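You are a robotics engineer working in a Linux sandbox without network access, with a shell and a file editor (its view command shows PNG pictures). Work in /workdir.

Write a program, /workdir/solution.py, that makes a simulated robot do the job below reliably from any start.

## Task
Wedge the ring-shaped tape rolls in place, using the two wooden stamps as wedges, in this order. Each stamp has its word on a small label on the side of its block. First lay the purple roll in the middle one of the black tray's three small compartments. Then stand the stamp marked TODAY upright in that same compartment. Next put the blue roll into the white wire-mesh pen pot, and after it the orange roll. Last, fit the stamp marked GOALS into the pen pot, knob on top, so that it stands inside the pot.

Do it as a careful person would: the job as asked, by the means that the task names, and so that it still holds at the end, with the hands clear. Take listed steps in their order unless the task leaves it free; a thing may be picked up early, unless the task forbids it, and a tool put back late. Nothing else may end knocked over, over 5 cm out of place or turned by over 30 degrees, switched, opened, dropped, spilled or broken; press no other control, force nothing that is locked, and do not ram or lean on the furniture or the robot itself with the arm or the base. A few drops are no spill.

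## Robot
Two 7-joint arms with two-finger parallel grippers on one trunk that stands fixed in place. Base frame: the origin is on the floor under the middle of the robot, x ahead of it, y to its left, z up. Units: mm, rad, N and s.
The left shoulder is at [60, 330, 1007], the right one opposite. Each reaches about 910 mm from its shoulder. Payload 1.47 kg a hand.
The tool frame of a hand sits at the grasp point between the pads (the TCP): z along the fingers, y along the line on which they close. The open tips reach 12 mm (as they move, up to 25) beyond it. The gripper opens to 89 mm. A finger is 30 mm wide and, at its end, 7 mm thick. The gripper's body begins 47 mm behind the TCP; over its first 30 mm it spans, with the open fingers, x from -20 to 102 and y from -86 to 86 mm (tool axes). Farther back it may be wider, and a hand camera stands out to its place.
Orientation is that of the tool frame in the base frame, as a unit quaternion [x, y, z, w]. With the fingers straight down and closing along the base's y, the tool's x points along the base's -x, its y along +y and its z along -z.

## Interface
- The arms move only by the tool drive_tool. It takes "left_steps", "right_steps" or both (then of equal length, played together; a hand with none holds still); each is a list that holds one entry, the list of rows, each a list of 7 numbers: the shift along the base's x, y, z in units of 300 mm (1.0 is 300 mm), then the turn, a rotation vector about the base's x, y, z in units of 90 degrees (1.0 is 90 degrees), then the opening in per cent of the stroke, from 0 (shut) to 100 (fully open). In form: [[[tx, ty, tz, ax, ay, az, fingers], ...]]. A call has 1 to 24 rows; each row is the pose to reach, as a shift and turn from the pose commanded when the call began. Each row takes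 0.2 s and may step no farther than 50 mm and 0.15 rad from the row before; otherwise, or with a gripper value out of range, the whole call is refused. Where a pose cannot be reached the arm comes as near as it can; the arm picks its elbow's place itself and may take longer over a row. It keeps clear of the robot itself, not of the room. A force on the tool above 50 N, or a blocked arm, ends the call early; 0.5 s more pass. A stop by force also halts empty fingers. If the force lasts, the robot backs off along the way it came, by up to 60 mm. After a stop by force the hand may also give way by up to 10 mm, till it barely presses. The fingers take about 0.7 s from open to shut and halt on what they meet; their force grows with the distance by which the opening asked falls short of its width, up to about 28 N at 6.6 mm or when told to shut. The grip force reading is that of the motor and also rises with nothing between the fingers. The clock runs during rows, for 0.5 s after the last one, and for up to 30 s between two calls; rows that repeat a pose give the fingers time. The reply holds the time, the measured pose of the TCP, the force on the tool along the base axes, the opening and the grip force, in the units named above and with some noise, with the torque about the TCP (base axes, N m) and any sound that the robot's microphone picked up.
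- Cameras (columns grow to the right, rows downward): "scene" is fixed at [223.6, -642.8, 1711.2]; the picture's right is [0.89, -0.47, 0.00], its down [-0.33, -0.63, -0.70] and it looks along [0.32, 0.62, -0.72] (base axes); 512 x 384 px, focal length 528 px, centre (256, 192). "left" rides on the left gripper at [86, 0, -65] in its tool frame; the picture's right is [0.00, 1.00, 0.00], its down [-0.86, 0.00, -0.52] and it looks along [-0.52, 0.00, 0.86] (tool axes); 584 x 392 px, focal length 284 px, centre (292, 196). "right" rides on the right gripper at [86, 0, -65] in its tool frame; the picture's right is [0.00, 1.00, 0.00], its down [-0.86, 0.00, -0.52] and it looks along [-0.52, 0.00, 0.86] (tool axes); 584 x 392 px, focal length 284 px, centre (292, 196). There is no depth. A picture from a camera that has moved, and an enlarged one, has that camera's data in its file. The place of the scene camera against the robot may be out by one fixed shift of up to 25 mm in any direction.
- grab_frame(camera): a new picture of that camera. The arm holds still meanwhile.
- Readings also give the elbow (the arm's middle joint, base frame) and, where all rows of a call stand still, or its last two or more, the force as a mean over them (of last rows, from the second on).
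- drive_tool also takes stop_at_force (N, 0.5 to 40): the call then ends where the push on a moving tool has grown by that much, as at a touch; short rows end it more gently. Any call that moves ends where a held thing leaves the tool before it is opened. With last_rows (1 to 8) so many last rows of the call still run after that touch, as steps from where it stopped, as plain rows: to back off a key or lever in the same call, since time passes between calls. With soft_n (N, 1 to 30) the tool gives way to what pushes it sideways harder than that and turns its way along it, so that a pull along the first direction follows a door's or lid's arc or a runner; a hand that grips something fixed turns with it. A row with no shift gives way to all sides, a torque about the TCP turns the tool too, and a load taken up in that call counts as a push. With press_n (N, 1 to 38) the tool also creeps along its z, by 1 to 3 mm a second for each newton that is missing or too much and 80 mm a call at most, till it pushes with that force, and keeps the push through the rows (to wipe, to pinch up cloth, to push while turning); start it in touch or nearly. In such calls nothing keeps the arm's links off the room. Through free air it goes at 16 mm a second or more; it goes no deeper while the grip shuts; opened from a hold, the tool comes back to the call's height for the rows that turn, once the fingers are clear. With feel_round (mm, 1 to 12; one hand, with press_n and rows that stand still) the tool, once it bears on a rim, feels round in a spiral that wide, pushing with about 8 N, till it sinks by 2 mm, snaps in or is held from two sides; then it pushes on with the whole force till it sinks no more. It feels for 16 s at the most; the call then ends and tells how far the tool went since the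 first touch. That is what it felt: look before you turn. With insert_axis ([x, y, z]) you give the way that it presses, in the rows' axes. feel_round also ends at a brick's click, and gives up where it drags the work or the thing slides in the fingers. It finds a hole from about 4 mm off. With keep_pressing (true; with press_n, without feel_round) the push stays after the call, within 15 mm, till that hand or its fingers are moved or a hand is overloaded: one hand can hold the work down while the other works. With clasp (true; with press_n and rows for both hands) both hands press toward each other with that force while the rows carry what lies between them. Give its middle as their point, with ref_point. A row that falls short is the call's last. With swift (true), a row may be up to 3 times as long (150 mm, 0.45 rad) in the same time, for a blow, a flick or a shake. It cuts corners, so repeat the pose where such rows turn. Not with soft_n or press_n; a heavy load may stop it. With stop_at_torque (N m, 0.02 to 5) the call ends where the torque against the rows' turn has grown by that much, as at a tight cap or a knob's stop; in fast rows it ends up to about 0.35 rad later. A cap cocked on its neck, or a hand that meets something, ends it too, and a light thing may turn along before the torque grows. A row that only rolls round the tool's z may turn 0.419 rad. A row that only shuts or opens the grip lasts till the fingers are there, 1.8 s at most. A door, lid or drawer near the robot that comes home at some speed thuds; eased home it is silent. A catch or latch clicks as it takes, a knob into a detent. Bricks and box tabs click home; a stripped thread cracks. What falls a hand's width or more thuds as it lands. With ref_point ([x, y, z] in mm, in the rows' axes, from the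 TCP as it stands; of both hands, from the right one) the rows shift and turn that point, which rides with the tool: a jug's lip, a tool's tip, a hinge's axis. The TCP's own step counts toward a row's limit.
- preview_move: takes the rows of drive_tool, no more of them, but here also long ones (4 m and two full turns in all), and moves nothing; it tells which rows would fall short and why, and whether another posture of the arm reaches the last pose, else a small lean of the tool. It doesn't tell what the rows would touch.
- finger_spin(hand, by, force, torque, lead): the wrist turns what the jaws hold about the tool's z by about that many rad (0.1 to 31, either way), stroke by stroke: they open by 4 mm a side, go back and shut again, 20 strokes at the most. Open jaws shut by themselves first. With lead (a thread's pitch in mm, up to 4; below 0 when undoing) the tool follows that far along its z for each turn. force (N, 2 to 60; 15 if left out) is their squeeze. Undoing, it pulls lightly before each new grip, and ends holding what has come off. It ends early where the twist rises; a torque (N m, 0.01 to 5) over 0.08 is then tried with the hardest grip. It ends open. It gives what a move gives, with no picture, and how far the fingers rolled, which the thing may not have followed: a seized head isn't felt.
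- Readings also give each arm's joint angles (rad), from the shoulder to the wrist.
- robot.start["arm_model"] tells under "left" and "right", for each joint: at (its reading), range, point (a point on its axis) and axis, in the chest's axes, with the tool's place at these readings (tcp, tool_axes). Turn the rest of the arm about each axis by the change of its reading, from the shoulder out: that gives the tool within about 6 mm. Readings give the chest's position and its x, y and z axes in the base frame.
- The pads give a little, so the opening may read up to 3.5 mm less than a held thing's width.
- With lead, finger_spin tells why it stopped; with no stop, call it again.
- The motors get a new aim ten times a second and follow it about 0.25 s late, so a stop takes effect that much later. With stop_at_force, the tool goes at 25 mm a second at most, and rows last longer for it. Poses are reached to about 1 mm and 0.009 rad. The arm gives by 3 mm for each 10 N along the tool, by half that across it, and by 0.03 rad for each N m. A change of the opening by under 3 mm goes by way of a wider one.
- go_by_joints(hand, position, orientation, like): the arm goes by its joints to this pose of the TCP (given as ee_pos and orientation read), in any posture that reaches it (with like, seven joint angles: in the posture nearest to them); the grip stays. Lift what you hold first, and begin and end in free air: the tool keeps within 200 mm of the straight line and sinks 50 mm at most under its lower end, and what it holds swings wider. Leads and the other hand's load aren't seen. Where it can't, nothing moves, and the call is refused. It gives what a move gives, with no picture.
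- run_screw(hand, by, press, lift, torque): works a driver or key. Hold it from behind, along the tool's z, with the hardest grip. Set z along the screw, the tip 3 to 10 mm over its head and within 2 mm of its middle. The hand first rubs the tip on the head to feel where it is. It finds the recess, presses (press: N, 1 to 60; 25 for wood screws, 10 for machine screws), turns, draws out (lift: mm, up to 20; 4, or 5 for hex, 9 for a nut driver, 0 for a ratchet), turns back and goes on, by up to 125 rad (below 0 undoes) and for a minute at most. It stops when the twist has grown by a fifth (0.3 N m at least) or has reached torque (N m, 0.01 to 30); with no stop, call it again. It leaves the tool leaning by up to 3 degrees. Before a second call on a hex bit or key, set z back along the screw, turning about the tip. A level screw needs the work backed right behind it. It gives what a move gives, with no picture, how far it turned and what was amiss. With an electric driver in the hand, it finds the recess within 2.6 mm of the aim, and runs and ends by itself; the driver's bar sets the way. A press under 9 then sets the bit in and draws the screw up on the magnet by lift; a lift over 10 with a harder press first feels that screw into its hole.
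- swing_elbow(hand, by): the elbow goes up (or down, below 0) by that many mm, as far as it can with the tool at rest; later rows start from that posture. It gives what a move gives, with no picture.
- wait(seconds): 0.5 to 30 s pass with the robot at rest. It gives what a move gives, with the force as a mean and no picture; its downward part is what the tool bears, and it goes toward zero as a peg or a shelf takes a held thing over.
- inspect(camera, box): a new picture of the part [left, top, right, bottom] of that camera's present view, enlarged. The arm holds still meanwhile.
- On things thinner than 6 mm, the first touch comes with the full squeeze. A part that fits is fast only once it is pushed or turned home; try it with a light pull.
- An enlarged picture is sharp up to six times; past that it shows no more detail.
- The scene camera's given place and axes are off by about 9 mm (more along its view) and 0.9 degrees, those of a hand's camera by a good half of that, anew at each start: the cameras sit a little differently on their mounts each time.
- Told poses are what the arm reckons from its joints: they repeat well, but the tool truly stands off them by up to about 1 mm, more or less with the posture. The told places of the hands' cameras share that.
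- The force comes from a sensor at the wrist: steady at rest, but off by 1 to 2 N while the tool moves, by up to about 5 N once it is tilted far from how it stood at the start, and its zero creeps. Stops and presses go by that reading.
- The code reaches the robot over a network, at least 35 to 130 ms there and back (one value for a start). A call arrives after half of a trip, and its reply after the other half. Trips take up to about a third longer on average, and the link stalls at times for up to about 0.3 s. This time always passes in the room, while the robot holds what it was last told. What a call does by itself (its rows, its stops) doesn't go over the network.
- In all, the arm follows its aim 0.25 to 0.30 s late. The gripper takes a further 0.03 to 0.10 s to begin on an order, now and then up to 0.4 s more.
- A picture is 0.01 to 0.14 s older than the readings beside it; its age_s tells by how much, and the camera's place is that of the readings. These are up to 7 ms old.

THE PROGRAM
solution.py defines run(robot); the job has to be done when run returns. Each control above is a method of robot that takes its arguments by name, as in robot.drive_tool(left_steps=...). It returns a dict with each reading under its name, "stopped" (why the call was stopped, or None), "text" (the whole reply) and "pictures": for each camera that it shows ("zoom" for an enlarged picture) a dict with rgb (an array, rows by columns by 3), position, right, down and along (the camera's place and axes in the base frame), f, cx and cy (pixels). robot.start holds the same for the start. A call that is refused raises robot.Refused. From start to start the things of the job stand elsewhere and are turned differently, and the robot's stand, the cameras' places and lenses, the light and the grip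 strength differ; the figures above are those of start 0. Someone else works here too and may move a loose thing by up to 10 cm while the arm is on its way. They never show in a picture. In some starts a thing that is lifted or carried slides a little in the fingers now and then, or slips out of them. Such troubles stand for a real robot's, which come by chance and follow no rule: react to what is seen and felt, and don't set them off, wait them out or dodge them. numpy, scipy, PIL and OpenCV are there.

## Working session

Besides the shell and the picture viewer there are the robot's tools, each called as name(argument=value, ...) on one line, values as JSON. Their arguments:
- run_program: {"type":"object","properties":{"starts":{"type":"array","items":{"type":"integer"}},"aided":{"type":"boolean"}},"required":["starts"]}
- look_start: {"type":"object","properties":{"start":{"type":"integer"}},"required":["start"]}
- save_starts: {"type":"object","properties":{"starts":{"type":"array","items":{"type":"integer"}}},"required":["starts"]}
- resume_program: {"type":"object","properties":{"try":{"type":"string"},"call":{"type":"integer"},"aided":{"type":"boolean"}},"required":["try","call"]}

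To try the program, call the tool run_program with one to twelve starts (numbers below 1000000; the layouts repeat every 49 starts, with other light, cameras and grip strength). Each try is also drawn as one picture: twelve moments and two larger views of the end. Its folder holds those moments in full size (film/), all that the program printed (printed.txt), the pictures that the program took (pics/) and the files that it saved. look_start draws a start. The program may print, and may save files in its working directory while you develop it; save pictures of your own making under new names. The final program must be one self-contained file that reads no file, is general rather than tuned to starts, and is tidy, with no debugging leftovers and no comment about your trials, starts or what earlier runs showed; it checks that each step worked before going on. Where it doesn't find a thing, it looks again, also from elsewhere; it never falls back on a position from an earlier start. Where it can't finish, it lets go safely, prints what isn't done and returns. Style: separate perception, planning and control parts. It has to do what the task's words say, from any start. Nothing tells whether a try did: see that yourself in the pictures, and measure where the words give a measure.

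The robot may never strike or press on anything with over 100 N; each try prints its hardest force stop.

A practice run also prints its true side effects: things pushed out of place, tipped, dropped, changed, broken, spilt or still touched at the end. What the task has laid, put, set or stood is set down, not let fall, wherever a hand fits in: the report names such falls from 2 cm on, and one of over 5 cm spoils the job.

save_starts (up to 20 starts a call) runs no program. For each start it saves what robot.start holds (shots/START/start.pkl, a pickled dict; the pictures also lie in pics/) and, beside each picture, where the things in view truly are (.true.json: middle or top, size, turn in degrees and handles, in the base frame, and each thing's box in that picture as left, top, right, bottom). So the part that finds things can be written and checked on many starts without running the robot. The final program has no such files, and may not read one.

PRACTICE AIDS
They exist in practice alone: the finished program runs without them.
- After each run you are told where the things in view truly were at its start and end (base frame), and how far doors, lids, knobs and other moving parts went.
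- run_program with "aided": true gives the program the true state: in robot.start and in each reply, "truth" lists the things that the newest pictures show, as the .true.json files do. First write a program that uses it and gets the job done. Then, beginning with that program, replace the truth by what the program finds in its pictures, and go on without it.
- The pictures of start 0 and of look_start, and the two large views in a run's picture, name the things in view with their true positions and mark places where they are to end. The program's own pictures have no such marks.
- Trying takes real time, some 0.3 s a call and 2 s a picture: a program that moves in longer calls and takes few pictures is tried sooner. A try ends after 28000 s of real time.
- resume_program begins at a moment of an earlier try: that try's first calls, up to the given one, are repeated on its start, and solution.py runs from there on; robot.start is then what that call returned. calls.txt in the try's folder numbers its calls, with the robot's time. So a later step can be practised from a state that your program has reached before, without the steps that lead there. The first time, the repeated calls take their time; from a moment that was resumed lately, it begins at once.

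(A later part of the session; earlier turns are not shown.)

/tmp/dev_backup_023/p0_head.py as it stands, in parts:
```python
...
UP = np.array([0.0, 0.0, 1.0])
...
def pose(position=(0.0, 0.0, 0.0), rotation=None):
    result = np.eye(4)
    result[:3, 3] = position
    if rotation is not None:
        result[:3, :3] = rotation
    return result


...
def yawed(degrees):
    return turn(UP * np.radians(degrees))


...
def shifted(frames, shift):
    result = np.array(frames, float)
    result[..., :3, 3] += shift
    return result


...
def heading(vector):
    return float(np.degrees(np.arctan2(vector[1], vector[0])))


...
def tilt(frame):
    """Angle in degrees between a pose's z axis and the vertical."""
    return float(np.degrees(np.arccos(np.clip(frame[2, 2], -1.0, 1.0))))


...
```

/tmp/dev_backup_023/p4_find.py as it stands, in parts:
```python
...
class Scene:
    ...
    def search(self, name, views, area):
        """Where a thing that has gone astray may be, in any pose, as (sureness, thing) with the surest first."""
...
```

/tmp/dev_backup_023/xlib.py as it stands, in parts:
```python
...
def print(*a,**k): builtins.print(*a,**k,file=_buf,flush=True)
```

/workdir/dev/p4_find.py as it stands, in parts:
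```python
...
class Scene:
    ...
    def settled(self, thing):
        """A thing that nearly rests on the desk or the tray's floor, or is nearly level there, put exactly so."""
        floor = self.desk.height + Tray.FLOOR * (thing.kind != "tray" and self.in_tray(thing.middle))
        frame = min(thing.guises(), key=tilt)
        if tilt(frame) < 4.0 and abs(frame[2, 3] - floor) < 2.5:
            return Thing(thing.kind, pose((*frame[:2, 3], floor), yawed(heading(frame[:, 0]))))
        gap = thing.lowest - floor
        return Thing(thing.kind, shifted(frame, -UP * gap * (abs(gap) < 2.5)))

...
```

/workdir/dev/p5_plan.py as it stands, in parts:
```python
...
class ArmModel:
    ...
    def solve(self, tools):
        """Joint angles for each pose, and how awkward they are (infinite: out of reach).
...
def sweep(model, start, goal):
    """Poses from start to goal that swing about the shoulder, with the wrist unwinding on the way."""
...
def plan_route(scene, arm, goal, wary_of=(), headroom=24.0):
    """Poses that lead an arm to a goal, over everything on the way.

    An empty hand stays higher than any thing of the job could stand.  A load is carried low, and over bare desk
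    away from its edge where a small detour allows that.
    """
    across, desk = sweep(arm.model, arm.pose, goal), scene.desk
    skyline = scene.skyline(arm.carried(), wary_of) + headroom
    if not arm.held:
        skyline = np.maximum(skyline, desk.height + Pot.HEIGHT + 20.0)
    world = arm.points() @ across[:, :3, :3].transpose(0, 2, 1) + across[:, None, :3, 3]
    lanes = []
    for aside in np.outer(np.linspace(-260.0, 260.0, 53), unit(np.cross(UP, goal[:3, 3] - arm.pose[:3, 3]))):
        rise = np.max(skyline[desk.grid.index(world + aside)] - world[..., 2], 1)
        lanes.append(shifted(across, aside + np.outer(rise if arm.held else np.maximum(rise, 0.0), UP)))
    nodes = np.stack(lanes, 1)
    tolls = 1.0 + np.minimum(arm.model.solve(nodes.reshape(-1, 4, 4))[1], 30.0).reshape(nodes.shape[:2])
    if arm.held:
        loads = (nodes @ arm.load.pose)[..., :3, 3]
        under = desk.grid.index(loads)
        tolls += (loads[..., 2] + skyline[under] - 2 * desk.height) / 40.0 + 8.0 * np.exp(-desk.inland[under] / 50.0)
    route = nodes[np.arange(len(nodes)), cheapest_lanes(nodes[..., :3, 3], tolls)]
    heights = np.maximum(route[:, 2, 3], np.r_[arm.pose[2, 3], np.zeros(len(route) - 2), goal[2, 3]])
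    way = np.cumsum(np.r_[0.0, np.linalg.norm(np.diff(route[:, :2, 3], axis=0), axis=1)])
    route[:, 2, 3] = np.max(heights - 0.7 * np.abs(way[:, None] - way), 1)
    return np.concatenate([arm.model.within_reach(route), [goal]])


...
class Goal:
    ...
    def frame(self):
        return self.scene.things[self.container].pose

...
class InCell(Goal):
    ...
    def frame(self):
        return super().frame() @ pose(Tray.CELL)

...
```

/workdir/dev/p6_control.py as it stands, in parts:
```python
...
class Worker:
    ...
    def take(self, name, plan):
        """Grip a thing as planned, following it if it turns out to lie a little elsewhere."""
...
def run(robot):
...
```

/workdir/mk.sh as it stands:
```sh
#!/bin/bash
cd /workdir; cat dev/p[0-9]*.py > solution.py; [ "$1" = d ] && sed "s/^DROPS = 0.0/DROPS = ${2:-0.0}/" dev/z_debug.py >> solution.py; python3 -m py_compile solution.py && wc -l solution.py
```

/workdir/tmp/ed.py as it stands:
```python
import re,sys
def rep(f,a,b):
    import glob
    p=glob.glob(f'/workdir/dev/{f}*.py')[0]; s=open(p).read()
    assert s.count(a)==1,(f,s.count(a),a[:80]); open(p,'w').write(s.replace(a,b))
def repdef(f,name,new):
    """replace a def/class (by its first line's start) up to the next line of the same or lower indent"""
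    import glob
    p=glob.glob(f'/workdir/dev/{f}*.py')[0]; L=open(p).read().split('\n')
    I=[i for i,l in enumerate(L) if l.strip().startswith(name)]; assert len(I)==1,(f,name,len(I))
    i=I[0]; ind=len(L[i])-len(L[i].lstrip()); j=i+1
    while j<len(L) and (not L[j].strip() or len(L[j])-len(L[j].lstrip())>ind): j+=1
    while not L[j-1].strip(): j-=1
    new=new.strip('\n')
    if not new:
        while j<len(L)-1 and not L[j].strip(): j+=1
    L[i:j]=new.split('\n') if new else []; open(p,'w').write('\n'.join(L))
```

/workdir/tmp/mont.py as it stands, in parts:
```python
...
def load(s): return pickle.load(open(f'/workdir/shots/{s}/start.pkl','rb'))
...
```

View /workdir/runs/023_start49/film.png

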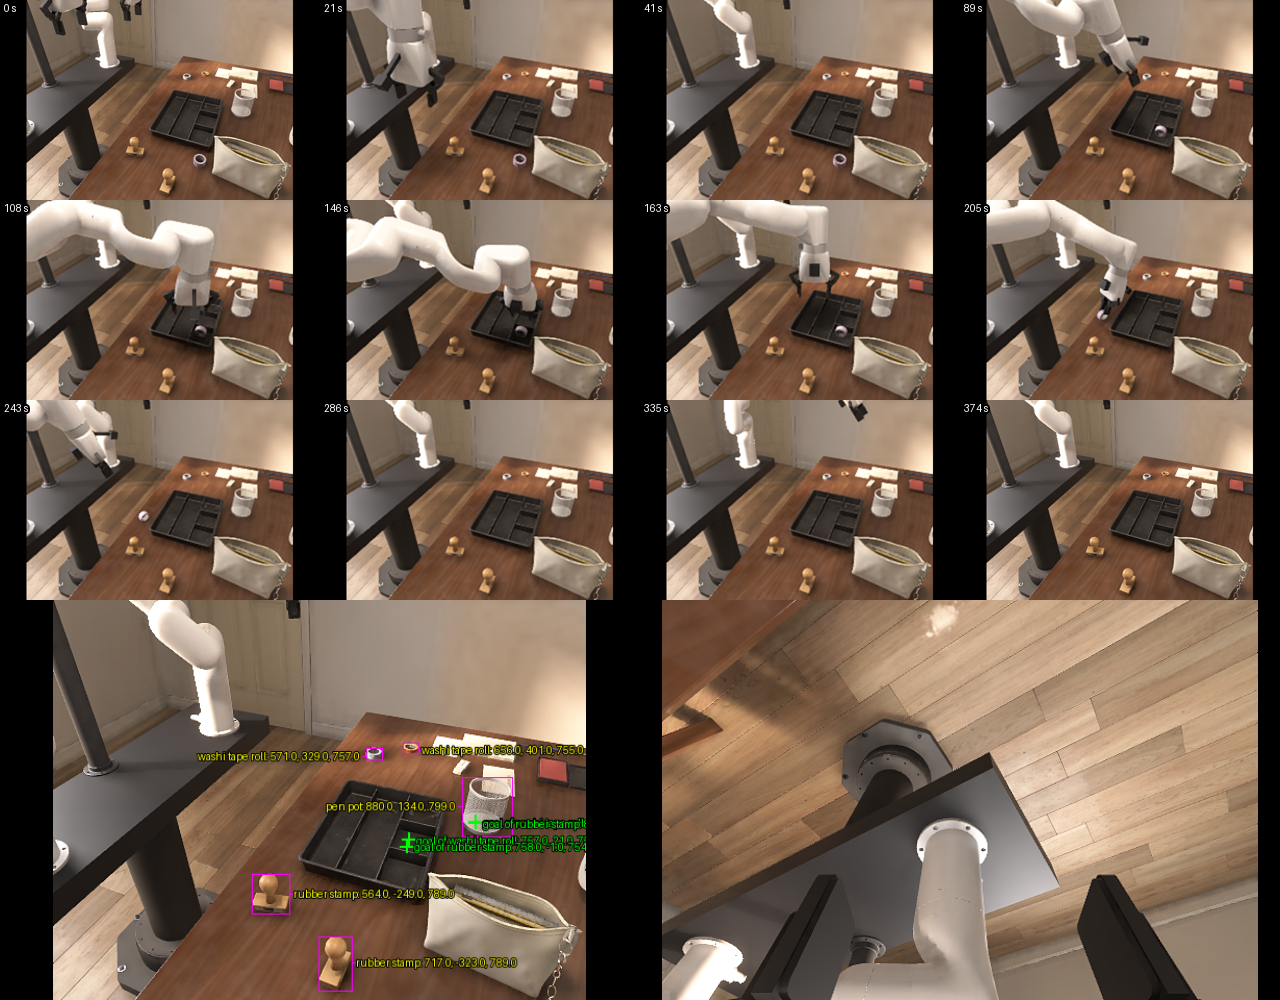

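```bash
cd /workdir && grep -v VIEW runs/023_start49/log.txt | awk '$1>=206 && $1<=275' | sed -E 's/ +/ /g; s/ q [-0-9. ]+//' | grep -v "go_by" | cut -c1-200 | head -60; echo; grep -v VIEW runs/023_start84/log.txt | awk '($1>=108 && $1<=127) || $1>=270' | sed -E 's/ +/ /g; s/ q [-0-9. ]+//' | cut -c1-170 | head -90
```

```text
 206.3 c83 . drive r 3 f [516.9 -67.3 805.3 y62 l-25 r0] w 20.0 F [0.0, 0.1, -0.2]
 207.1 c84 . drive r 1 f [517.3 -67.2 803.1 y62 l-25 r0] w 20.0 F [-0.1, -0.2, -0.1]
 208.2 c85 . drive r 1 f [517.4 -67.4 803.1 y62 l-25 r-0] w 20.0 F [0.2, 0.0, 0.2]STOP stopped in row 1 (right hand): the force on the tool changed by as much as was asked; the 
 208.2 c85 < lower -> True 
 208.2 c85 > let_go right
 209.4 c86 . drive r 2 [517.4 -67.4 803.1 y62 l-25 r-0] w 23.7 F [0.2, 0.2, -0.1]
 211.8 c87 . drive r 9 [517.2 -67.5 853.0 y62 l-25 r-0] w 23.7 F [0.0, -0.3, -0.1]
 211.8 c87 > inspect purple OnDesk
 211.8 c87 > recover purple
 215.3 c88 . drive r 11 [383.5 -130.1 997.3 y59 l20 r-0] w 88.8 F [0.4, 0.5, 0.2]
 218.2 c90 . drive r 10 [583.2 -201.4 987.4 y29 l5 r-0] w 88.8 F [0.1, 0.0, 0.2]
 221.2 c92 . drive r 11 [547.9 -11.2 909.8 y59 l-10 r-0] w 88.8 F [-0.1, 0.2, -0.2]
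 221.2 c93 = search purple (V,V,V) ([ 310.1 -279.9],[710.1 120.1]) -> ((0.67,purple[503.4 -73.6 770.8 y-113.6 t88.9]),(0.11,purple[511.4 -79.6 749.8 y-0.0 t0.0])) ERR [ 0.3 -0.1 -0. ] cpu 1.1
 225.2 c94 . drive r 9 [411.1 -129.4 932.2 y59 l20 r0] w 88.8 F [0.3, 0.3, 0.4]
 227.7 c96 . drive r 8 [548.4 -178.3 929.7 y29 l5 r0] w 88.8 F [0.3, 0.1, 0.1]
 230.3 c98 . drive r 9 [546.9 -15.4 922.5 y59 l-10 r-0] w 88.8 F [0.5, -0.2, 0.0]
 230.3 c99 = search purple (V,V,V) ([ 452.3 -138.1],[572.3 -18.1]) -> ((0.73,purple[503.2 -73.6 770.5 y-115.4 t89.6])) ERR [ 0.1 -0.2 -0.4] cpu 1.2
 230.3 c99 = plan_transfer S (left,right) purple RollInCell -> T(8.8 right w42+15 [486.0 -65.4 782.4 y153 l-38 r2] RollInCell) cpu 2.0
 230.3 c99 > take purple T(8.8 right w42+15 [486.0 -65.4 782.4 y153 l-38 r2] RollInCell)
 238.0 c100 . drive r 18 [485.9 -65.5 837.4 y153 l-38 r2] w 57.0 F [0.3, 0.0, 0.3]
 238.0 c101 = track purple (V) -> False [503.2 -73.6 770.5 y-115.4 t89.6] s0.80 ERR [ 0.1 -0.2 -0.4] 
 238.0 c101 > recover purple
 243.1 c102 . drive r 19 [385.4 -129.1 997.1 y59 l20 r0] w 88.8 F [0.4, 0.5, 0.5]
 246.2 c104 . drive r 10 [584.9 -199.6 987.6 y29 l5 r0] w 88.8 F [-0.1, -0.2, 0.5]
 249.2 c106 . drive r 11 [550.3 -9.8 909.5 y59 l-10 r-0] w 88.8 F [-0.2, -0.1, 0.2]
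 249.2 c107 = search purple (V,V,V) ([ 312.1 -278.2],[712.1 121.8]) -> ((0.70,purple[502.6 -73.9 770.6 y-116.8 t89.7]),(0.13,purple[513.2 -79.3 749.8 y-0.0 t0.0])) ERR [-0.4 -0.4 -0.4] cpu 1.2
 253.4 c108 . drive r 9 [409.6 -129.4 932.1 y59 l20 r0] w 88.8 F [0.0, 0.3, 0.7]
 255.8 c110 . drive r 8 [547.9 -178.5 929.7 y29 l5 r-0] w 88.8 F [0.1, 0.0, 0.5]
 258.6 c112 . drive r 9 [546.1 -15.8 921.1 y59 l-10 r0] w 88.8 F [-0.1, -0.2, 0.2]
 258.6 c113 = search purple (V,V,V) ([ 451.6 -138.4],[571.6 -18.4]) -> ((0.70,purple[503.0 -73.4 770.5 y63.1 t89.4])) ERR [-0.1 0.1 -0.4] cpu 1.2
 264.3 c114 . drive r 18 [486.0 -64.7 838.2 y153 l-38 r2] w 57.0 F [0.2, -0.1, 0.0]
 267.3 c115 . drive r 12 f [485.2 -64.9 781.9 y153 l-38 r2] w 57.0 F [0.4, 0.1, 0.1]
 269.0 c116 . drive r 2 [485.7 -65.1 782.1 y153 l-38 r2] w 42.2 F [0.4, 0.1, 0.2]
 270.4 c117 . drive r 4 [485.5 -65.4 806.1 y153 l-38 r2] w 42.2 F [0.6, -0.1, -0.1]
 270.4 c118 = fit_held purple[520.5 -83.0 794.6 y-111.4 t90.5] V -> ([520.5 -83.0 794.6 y-111.4 t90.5],0.74) s0.74 d[0. 0. 0. 0. 0. 0.] ERR [-0.4 0.6 -0.5] 
 270.4 c118 > line_up right RollInCell
 274.2 c119 . drive r 23 [581.9 -37.2 858.4 y83 l-5 r1] w 0.0 F [0.6, -0.8, 0.0]STOP stopped in row 14 (right hand): the held thing left the tool; the commanded pose is now th ['heard: thud', 'stopped
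 274.2 c119 !! Trouble the purple thing slipped out
 274.2 c119 > recover purple ([511.6 -78.4 794.5])

 tray [611.2 -102.8 749.4 y82.2 t0.0]
 pot [584.0 366.9 749.4 y0.0 t0.0]
 purple [737.0 -317.8 749.4 y-0.0 t0.0]
 blue [632.2 182.1 749.4 y0.0 t0.0]
 orange [697.3 237.2 749.4 y0.0 t0.0]
 TODAY [537.2 -629.2 749.4 y155.1 t0.0]
 GOALS [585.9 -488.0 749.4 y142.1 t0.0] cpu 18.7
 109.0 c55 . drive r 18 [679.1 -141.3 863.7 y37 l0 r-0] w 30.4 F [-0.2, -0.1, -0.6]
 109.0 c56 = fit_held stamp[679.9 -140.6 796.8 y171.9 t0.1] V -> ([679.9 -140.6 796.8 y171.9 t0.1],0.85) s0.85 d[0. 0. 0. 0. 0. 0.] ERR [-0.2 -0.6 -1.2] yaw -0.1 
 109.0 c56 = track tray (V) -> True [610.2 -103.5 749.4 y82.4 t0.0] s0.81 ERR [ 0.1 -0.3 -0.6] yaw 0.4 
 109.0 c56 < line_up -> [679.4 -141.1 753.4 y172.4 t0.0] 
 109.0 c56 > lower right StampInCell [679.4 -141.1 753.4 y172.4 t0.0]
 110.4 c57 . drive r 3 f [679.2 -142.0 856.5 y37 l0 r-0] w 30.4 F [0.0, -0.3, -0.6]
 111.2 c58 . drive r 1 f [678.7 -141.1 854.5 y38 l0 r0] w 30.4 F [0.0, -0.1, -0.6]
 113.4 c59 . drive r 8 f [679.2 -142.2 824.4 y37 l0 r-0] w 30.4 F [-0.2, 0.0, -0.3]
 114.4 c60 . drive r 2 f [678.7 -141.1 822.8 y37 l0 r-0] w 30.4 F [0.1, 0.0, -0.6]
 116.6 c61 . drive r 8 f [680.9 -127.1 822.3 y37 l0 r-0] w 30.4 F [0.0, 0.0, -0.4]
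 118.3 c62 . drive r 5 f [680.9 -126.7 820.4 y37 l0 r-0] w 30.4 F [0.4, 0.0, 0.4]STOP stopped in row 5 (right hand): the force on the tool changed by as much as was asked
 119.7 c63 . drive r 3 f [680.7 -127.0 820.4 y37 l-0 r-0] w 30.4 F [0.4, 0.3, 0.5]STOP stopped in row 3 (right hand): the force on the tool changed by as much as was aske
 119.7 c63 < lower -> True 
 119.7 c63 > let_go right
 121.1 c64 . drive r 2 [680.7 -127.0 820.4 y37 l-0 r-0] w 34.7 F [0.2, -0.1, -0.2]
 123.5 c65 . drive r 9 [680.8 -127.4 870.5 y37 l-0 r-0] w 34.7 F [0.2, -0.2, -0.2]
 123.5 c65 > inspect TODAY StampInCell
 126.6 c66 . drive r 11 [598.4 -144.6 983.1 y18 l20 r0] w 88.7 F [0.2, 0.0, 0.0]
 126.6 c67 = track tray (V) -> True [610.7 -103.0 749.4 y82.3 t0.0] s0.88 ERR [ 0.6 0.1 -0.6] yaw 0.3 
 126.6 c67 = track TODAY (V) [30. 30. 3. 0.1 0.1 0.5] -> True [682.3 -125.6 750.5 y172.6 t0.1] s0.77 ERR [ 0.2 0.4 -3.5] yaw 0.6 
 126.6 c67 > do_step blue RollInPot
 126.6 c67 = plan_transfer S (left,right) blue RollInPot -> T(3.3 left w42+15 [632.2 182.1 777.7 y30 l-0 r0] RollInPot) cpu 1.8
 126.6 c67 > take blue T(3.3 left w42+15 [632.2 182.1 777.7 y30 l-0 r0] RollInPot)
 272.3 c140 . drive l 9 [583.2 368.4 894.9 y29 l-0 r1] w 34.7 F [-0.1, 0.1, 0.1]
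 272.3 c140 > inspect GOALS StampInPot
 274.9 c141 . drive l 8 [497.4 363.2 1008.3 y4 l20 r-0] w 88.7 F [0.2, -0.5, 0.3]
 274.9 c142 = track pot (V) -> True [584.1 367.4 749.4 y0.0 t0.0] s0.84 ERR [ 0.1 0.4 -0.4] 
 274.9 c142 = track GOALS (V) [30. 30. 3. 0.1 0.1 0.5] -> True [584.5 367.6 777.7 y164.8 t0.5] s0.64 ERR [ 0.4 0.2 -1.3] yaw 0.8 
 274.9 c142 > inspect TODAY StampInCell
 280.6 c143 . drive l 23 [596.9 -117.7 979.4 y-6 l20 r0] w 88.7 F [-0.3, -0.3, 0.6]
 281.4 c144 . drive l 1 [595.3 -119.7 979.3 y-6 l20 r0] w 88.7 F [-0.2, -0.2, 0.1]
 281.4 c145 = track tray (V) -> True [611.6 -102.7 749.4 y82.3 t0.0] s0.88 ERR [ 1.6 0.4 -0.6] yaw 0.3 
 281.4 c145 = track TODAY (V) [30. 30. 3. 0.1 0.1 0.5] -> True [683.5 -125.3 749.3 y173.0 t0.3] s0.77 ERR [ 1.3 0.8 -4.7] yaw 1.0 
 281.4 c145 > do_step TODAY StampInCell
 281.4 c145 = plan_transfer S (left,right) TODAY StampInCell -> T(1.3 left w31+15 [681.6 -124.0 815.5 y-37 l20 r-0] StampInCell) 
 281.4 c145 > take TODAY T(1.3 left w31+15 [681.6 -124.0 815.5 y-37 l20 r-0] StampInCell)
 284.5 c146 . drive l 8 [681.3 -123.6 860.3 y-37 l20 r-0] w 46.1 F [-0.2, 0.3, 0.5]
 284.5 c147 = track TODAY (V) -> True [681.1 -123.1 749.3 y171.3 t0.3] s0.74 ERR [-1. 2.9 -4.7] yaw -0.7 
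 285.4 c148 . drive l 1 [679.2 -121.7 861.2 y-37 l20 r-0] w 46.1 F [-0.3, -0.1, 0.6]
 285.4 c149 = track TODAY (V) -> True [681.0 -122.9 749.3 y172.8 t0.3] s0.71 ERR [-1.2 3.2 -4.7] yaw 0.8 
 288.1 c150 . drive l 10 f [679.0 -122.0 815.1 y-37 l20 r-0] w 46.1 F [-0.2, -0.1, 0.5]
 289.3 c151 . drive l 2 [679.1 -121.9 815.6 y-37 l20 r-0] w 30.4 F [-0.2, 0.2, 0.6]
 290.5 c152 . drive l 3 [679.7 -121.2 839.3 y-37 l20 r0] w 30.4 F [-0.2, 0.0, 0.1]
 290.5 c153 = fit_held stamp[681.0 -122.3 773.0 y172.7 t0.3] V -> ([681.0 -122.3 773.0 y172.7 t0.3],0.73) s0.73 d[0. 0. 0. 0. 0. 0.] ERR [-0.8 3.8 -5. ] yaw 0.7 
 290.5 c153 > line_up left StampInCell
 291.9 c154 . drive l 3 [678.4 -139.5 862.5 y-38 l20 r-0] w 30.4 F [-0.1, 0.4, 0.5]
 291.9 c155 = fit_held stamp[680.2 -140.7 796.2 y172.1 t0.3] V -> ([680.2 -140.7 796.2 y172.1 t0.3],0.71) s0.71 d[0. 0. 0. 0. 0. 0.] ERR [-0.9 3.5 -5.8] yaw 0.1 
 291.9 c155 = track tray (V) -> True [612.0 -101.6 749.4 y82.2 t0.0] s0.84 ERR [ 1.9 1.5 -0.6] yaw 0.2 
 291.9 c155 < line_up -> [681.1 -139.3 753.4 y172.2 t0.0] 
 291.9 c155 > lower left StampInCell [681.1 -139.3 753.4 y172.2 t0.0]
 293.3 c156 . drive l 2 f [679.8 -137.9 856.3 y-37 l20 r-0] w 30.4 F [-0.6, 0.4, 0.1]
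 294.1 c157 . drive l 1 f [678.9 -139.4 854.2 y-37 l20 r-0] w 30.4 F [-0.3, 0.3, 0.3]
 296.3 c158 . drive l 8 f [680.2 -137.6 823.8 y-38 l20 r-0] w 30.4 F [0.0, 0.3, 0.0]
 297.3 c159 . drive l 2 f [679.5 -138.9 821.0 y-37 l20 r-0] w 30.4 F [-0.4, 0.3, 0.6]
 299.6 c160 . drive l 8 f [681.4 -123.7 823.1 y-37 l20 r-0] w 30.4 F [-0.5, 0.1, 0.1]
 301.6 c161 . drive l 6 f [682.0 -123.4 815.7 y-38 l20 r-0] w 30.4 F [-0.4, 0.5, 0.6]STOP stopped in row 6 (left hand): the force on the tool changed by as much as was as
 302.4 c162 . drive l 1 f [680.5 -123.5 816.1 y-37 l20 r-0] w 30.4 F [0.1, 0.0, 0.3]
 302.4 c162 < lower -> True 
 302.4 c162 > let_go left
 303.6 c163 . drive l 2 [680.7 -123.4 816.3 y-37 l20 r-0] w 34.7 F [-0.3, 0.0, 0.6]
 306.1 c164 . drive l 9 [680.5 -124.2 866.7 y-37 l20 r-0] w 34.7 F [0.0, 0.2, 0.2]
 306.1 c164 > inspect TODAY StampInCell
 308.4 c165 . drive l 7 [607.1 -88.5 978.3 y-36 l20 r-0] w 88.4 F [-0.3, -0.3, 0.9]
 308.4 c166 = track tray (V) -> True [612.2 -101.9 749.4 y82.3 t0.0] s0.88 ERR [ 2.1 1.2 -0.6] yaw 0.3 
 308.4 c166 = track TODAY (V) [30. 30. 3. 0.1 0.1 0.5] -> True [685.9 -126.2 748.4 y172.3 t0.5] s0.79 ERR [ 1.6 0.8 -5.6] yaw 0.3 
 308.4 c166 = plan_transfer S (left,right) TODAY StampInCell -> T(1.2 left w31+15 [683.8 -124.0 814.2 y-53 l28 r-0] StampInCell) 
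 308.4 c166 > take TODAY T(1.2 left w31+15 [683.8 -124.0 814.2 y-53 l28 r-0] StampInCell)
 310.9 c167 . drive l 6 [684.6 -123.6 859.7 y-53 l28 r-0] w 46.4 F [-0.6, 0.2, 1.1]
 310.9 c168 = track TODAY (V) -> True [684.8 -125.4 748.4 y172.1 t0.5] s0.62 ERR [ 0.5 1.6 -5.6] yaw 0.1 
 313.6 c169 . drive l 10 f [681.7 -123.5 813.5 y-53 l28 r-1] w 46.4 F [-0.1, 0.7, 1.0]
 315.0 c170 . drive l 2 [681.9 -123.3 813.8 y-53 l28 r-1] w 30.4 F [-0.1, 0.5, 1.0]
 316.4 c171 . drive l 4 [682.6 -123.2 837.9 y-53 l28 r-0] w 30.4 F [-0.4, 0.4, 0.4]
 316.4 c172 = fit_held stamp[684.7 -125.8 772.5 y172.2 t0.2] V -> ([685.1 -125.8 777.9 y171.9 t0.3],0.78) s0.78 d[ 3.2 0. -4.4 0.2 -0.4 0.4] ERR [ 1.1 2. -0.1] yaw -0.1 
 316.4 c172 > line_up left StampInCell
 317.8 c173 . drive l 3 [679.2 -136.7 856.2 y-52 l29 r0] w 30.4 F [-0.5, 0.5, 0.5]
 317.8 c174 = fit_held stamp[681.8 -139.7 796.2 y172.5 t0.2] V -> ([681.8 -139.7 796.2 y172.5 t0.2],0.78) s0.78 d[0. 0. 0. 0. 0. 0.] ERR [ 1.7 1.4 -0.8] yaw 0.5 
 317.8 c174 = track tray (V) -> True [612.0 -101.8 749.4 y82.2 t0.0] s0.88 ERR [ 1.9 1.2 -0.6] yaw 0.2 
 317.8 c174 < line_up -> [681.1 -139.6 753.4 y172.2 t0.0] 
 317.8 c174 > lower left StampInCell [681.1 -139.6 753.4 y172.2 t0.0]
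 318.9 c175 . drive l 2 f [678.3 -136.9 850.7 y-53 l28 r0] w 30.4 F [-0.2, 0.3, 0.4]
 319.9 c176 . drive l 2 f [678.7 -137.1 847.3 y-52 l28 r-0] w 30.4 F [-0.5, 0.4, 0.4]
 322.1 c177 . drive l 8 f [679.6 -136.0 817.6 y-53 l28 r0] w 30.4 F [-0.5, 0.4, 0.5]
 323.1 c178 . drive l 2 f [678.0 -137.1 815.4 y-52 l28 r0] w 30.4 F [-0.6, 0.4, 0.7]
```

```bash
cd /workdir && python3 - <<'EOF'
import re,glob,numpy as np
for p in sorted(glob.glob('runs/0[12]*/log.txt')):
    L=open(p).read().split('\n')
    if any('DROP' in l for l in L) or int(p[5:8])<13: continue
    out=[];take=None;nt=0
    for i,l in enumerate(L):
        m=re.search(r'> take (\w+) T\(\S+ (\w+) (\S+) \[\S+ \S+ (\S+) y\S+ l(\S+)',l)
        if m: take=m.groups(); nt+=1; t0=None
        if 'fit_held' in l and t0 is None: t0=float(l.split()[0])
        if 'slipped out' in l and take: out.append('#%d %s z%s l%s dt%s'%(nt,take[0],take[3],take[4],'%.1f'%(float(l.split()[0])-t0) if t0 else '-'))
        m=re.search(r'fit_held (\w+).* d\[(.*?)\]',l)
        if m:
            d=np.array(m[2].split(),float)
            if np.linalg.norm(d[:3])>5: out.append('(slide #%d %s %.0f,%.0f)'%(nt,m[1],d[0],d[2]))
    if out: print(p.split('/')[1],*out,sep=' | ')
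print(len([p for p in glob.glob('runs/0[12]*/log.txt') if int(p[5:8])>=13 and 'DROP' not in open(p).read()]))
EOF
grep -n "^11[7-9]\|^ *11[7-9]" runs/023_start49/calls.txt | cut -c1-400
```

```text
117:117 270.4 s drive_tool
118:118 270.5 s grab_frame
119:119 274.2 s drive_toolTraceback (most recent call last):
  File "<stdin>", line 9, in <module>
NameError: name 't0' is not defined
```

```bash
cd /workdir && cat > tmp/slips.py <<'EOF'
import re,glob,numpy as np
n=0
for p in sorted(glob.glob('/workdir/runs/0[1-9]*/log.txt')):
    L=open(p).read().split('\n'); run=p.split('/')[-2]
    if any('DROP' in l for l in L) or int(run[:3])<13: continue
    out=[];take=None;nt=0;t0=None;n+=1
    for i,l in enumerate(L):
        m=re.search(r'> take (\w+) T\(\S+ (\w+) (\S+) \[\S+ \S+ (\S+) y\S+ l(\S+)',l)
        if m: take=m.groups(); nt+=1; t0=None
        if 'fit_held' in l and t0 is None: t0=float(l.split()[0])
        if 'slipped out' in l and take: out.append('#%d %s z%s l%s dt%s'%(nt,take[0],take[3],take[4],'%.1f'%(float(l.split()[0])-t0) if t0 else '-'))
        m=re.search(r'fit_held (\w+).* d\[(.*?)\]',l)
        if m:
            d=np.array(m[2].split(),float)
            if np.linalg.norm(d[:3])>5: out.append('(slide #%d %s %.0f,%.0f)'%(nt,m[1],d[0],d[2]))
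    if out: print(run,*out,sep=' | ')
print(n)
EOF
python3 tmp/slips.py
```

```text
013_start14 | (slide #0 stamp -4,-5) | (slide #0 stamp -1,6)
021_start32 | #2 TODAY z816.1 l20 dt3.2
021_start34 | #3 blue z781.8 l28 dt3.6 | (slide #6 stamp -10,-5)
021_start35 | #5 GOALS z816.4 l-0 dt5.6
021_start37 | #1 purple z779.5 l-0 dt8.1
021_start39 | #1 purple z779.1 l-0 dt- | #5 orange z775.6 l0 dt4.6
023_start49 | #1 purple z787.4 l28 dt3.4 | (slide #3 purple 12,-10) | (slide #3 purple -13,6) | #4 purple z782.4 l-38 dt3.8
023_start52 | #1 purple z779.1 l-0 dt2.4 | (slide #3 stamp 4,6)
023_start53 | #7 GOALS z817.3 l20 dt5.7 | (slide #10 stamp -3,12)
023_start84 | (slide #8 stamp 3,-4)
36
```

```bash
cd /workdir/tmp && cat > e42.py <<'EOF'
from ed import *
rep('p4','''        if tilt(frame) < 4.0 and abs(frame[2, 3] - floor) < 2.5:''','''        if tilt(frame) < 4.0 and -8.0 < frame[2, 3] - floor < 2.5:''')
rep('p5','''    across, desk = sweep(arm.model, arm.pose, goal), scene.desk
''','''    across, desk = sweep(arm.model, arm.pose, goal), scene.desk
    if arm.held and isinstance(arm.load.shape, Roll) and not arm.steady:
        # A roll on edge would run away if it slipped out, so it gets its last lean before it is carried off.
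        turned = pose(arm.pose[:3, 3], yawed(heading(arm.pose[:, 1]) - heading(goal[:, 1])) @ goal[:3, :3])
        if np.isfinite(arm.model.solve(shifted(turned, UP * 20.0)[None])[1][0]):
            across = np.concatenate([sweep(arm.model, arm.pose, turned)[:-1], sweep(arm.model, turned, goal)])
''')
EOF
python3 e42.py && cd .. && ./mk.sh d 0.0
```

```text
2319 solution.py
```

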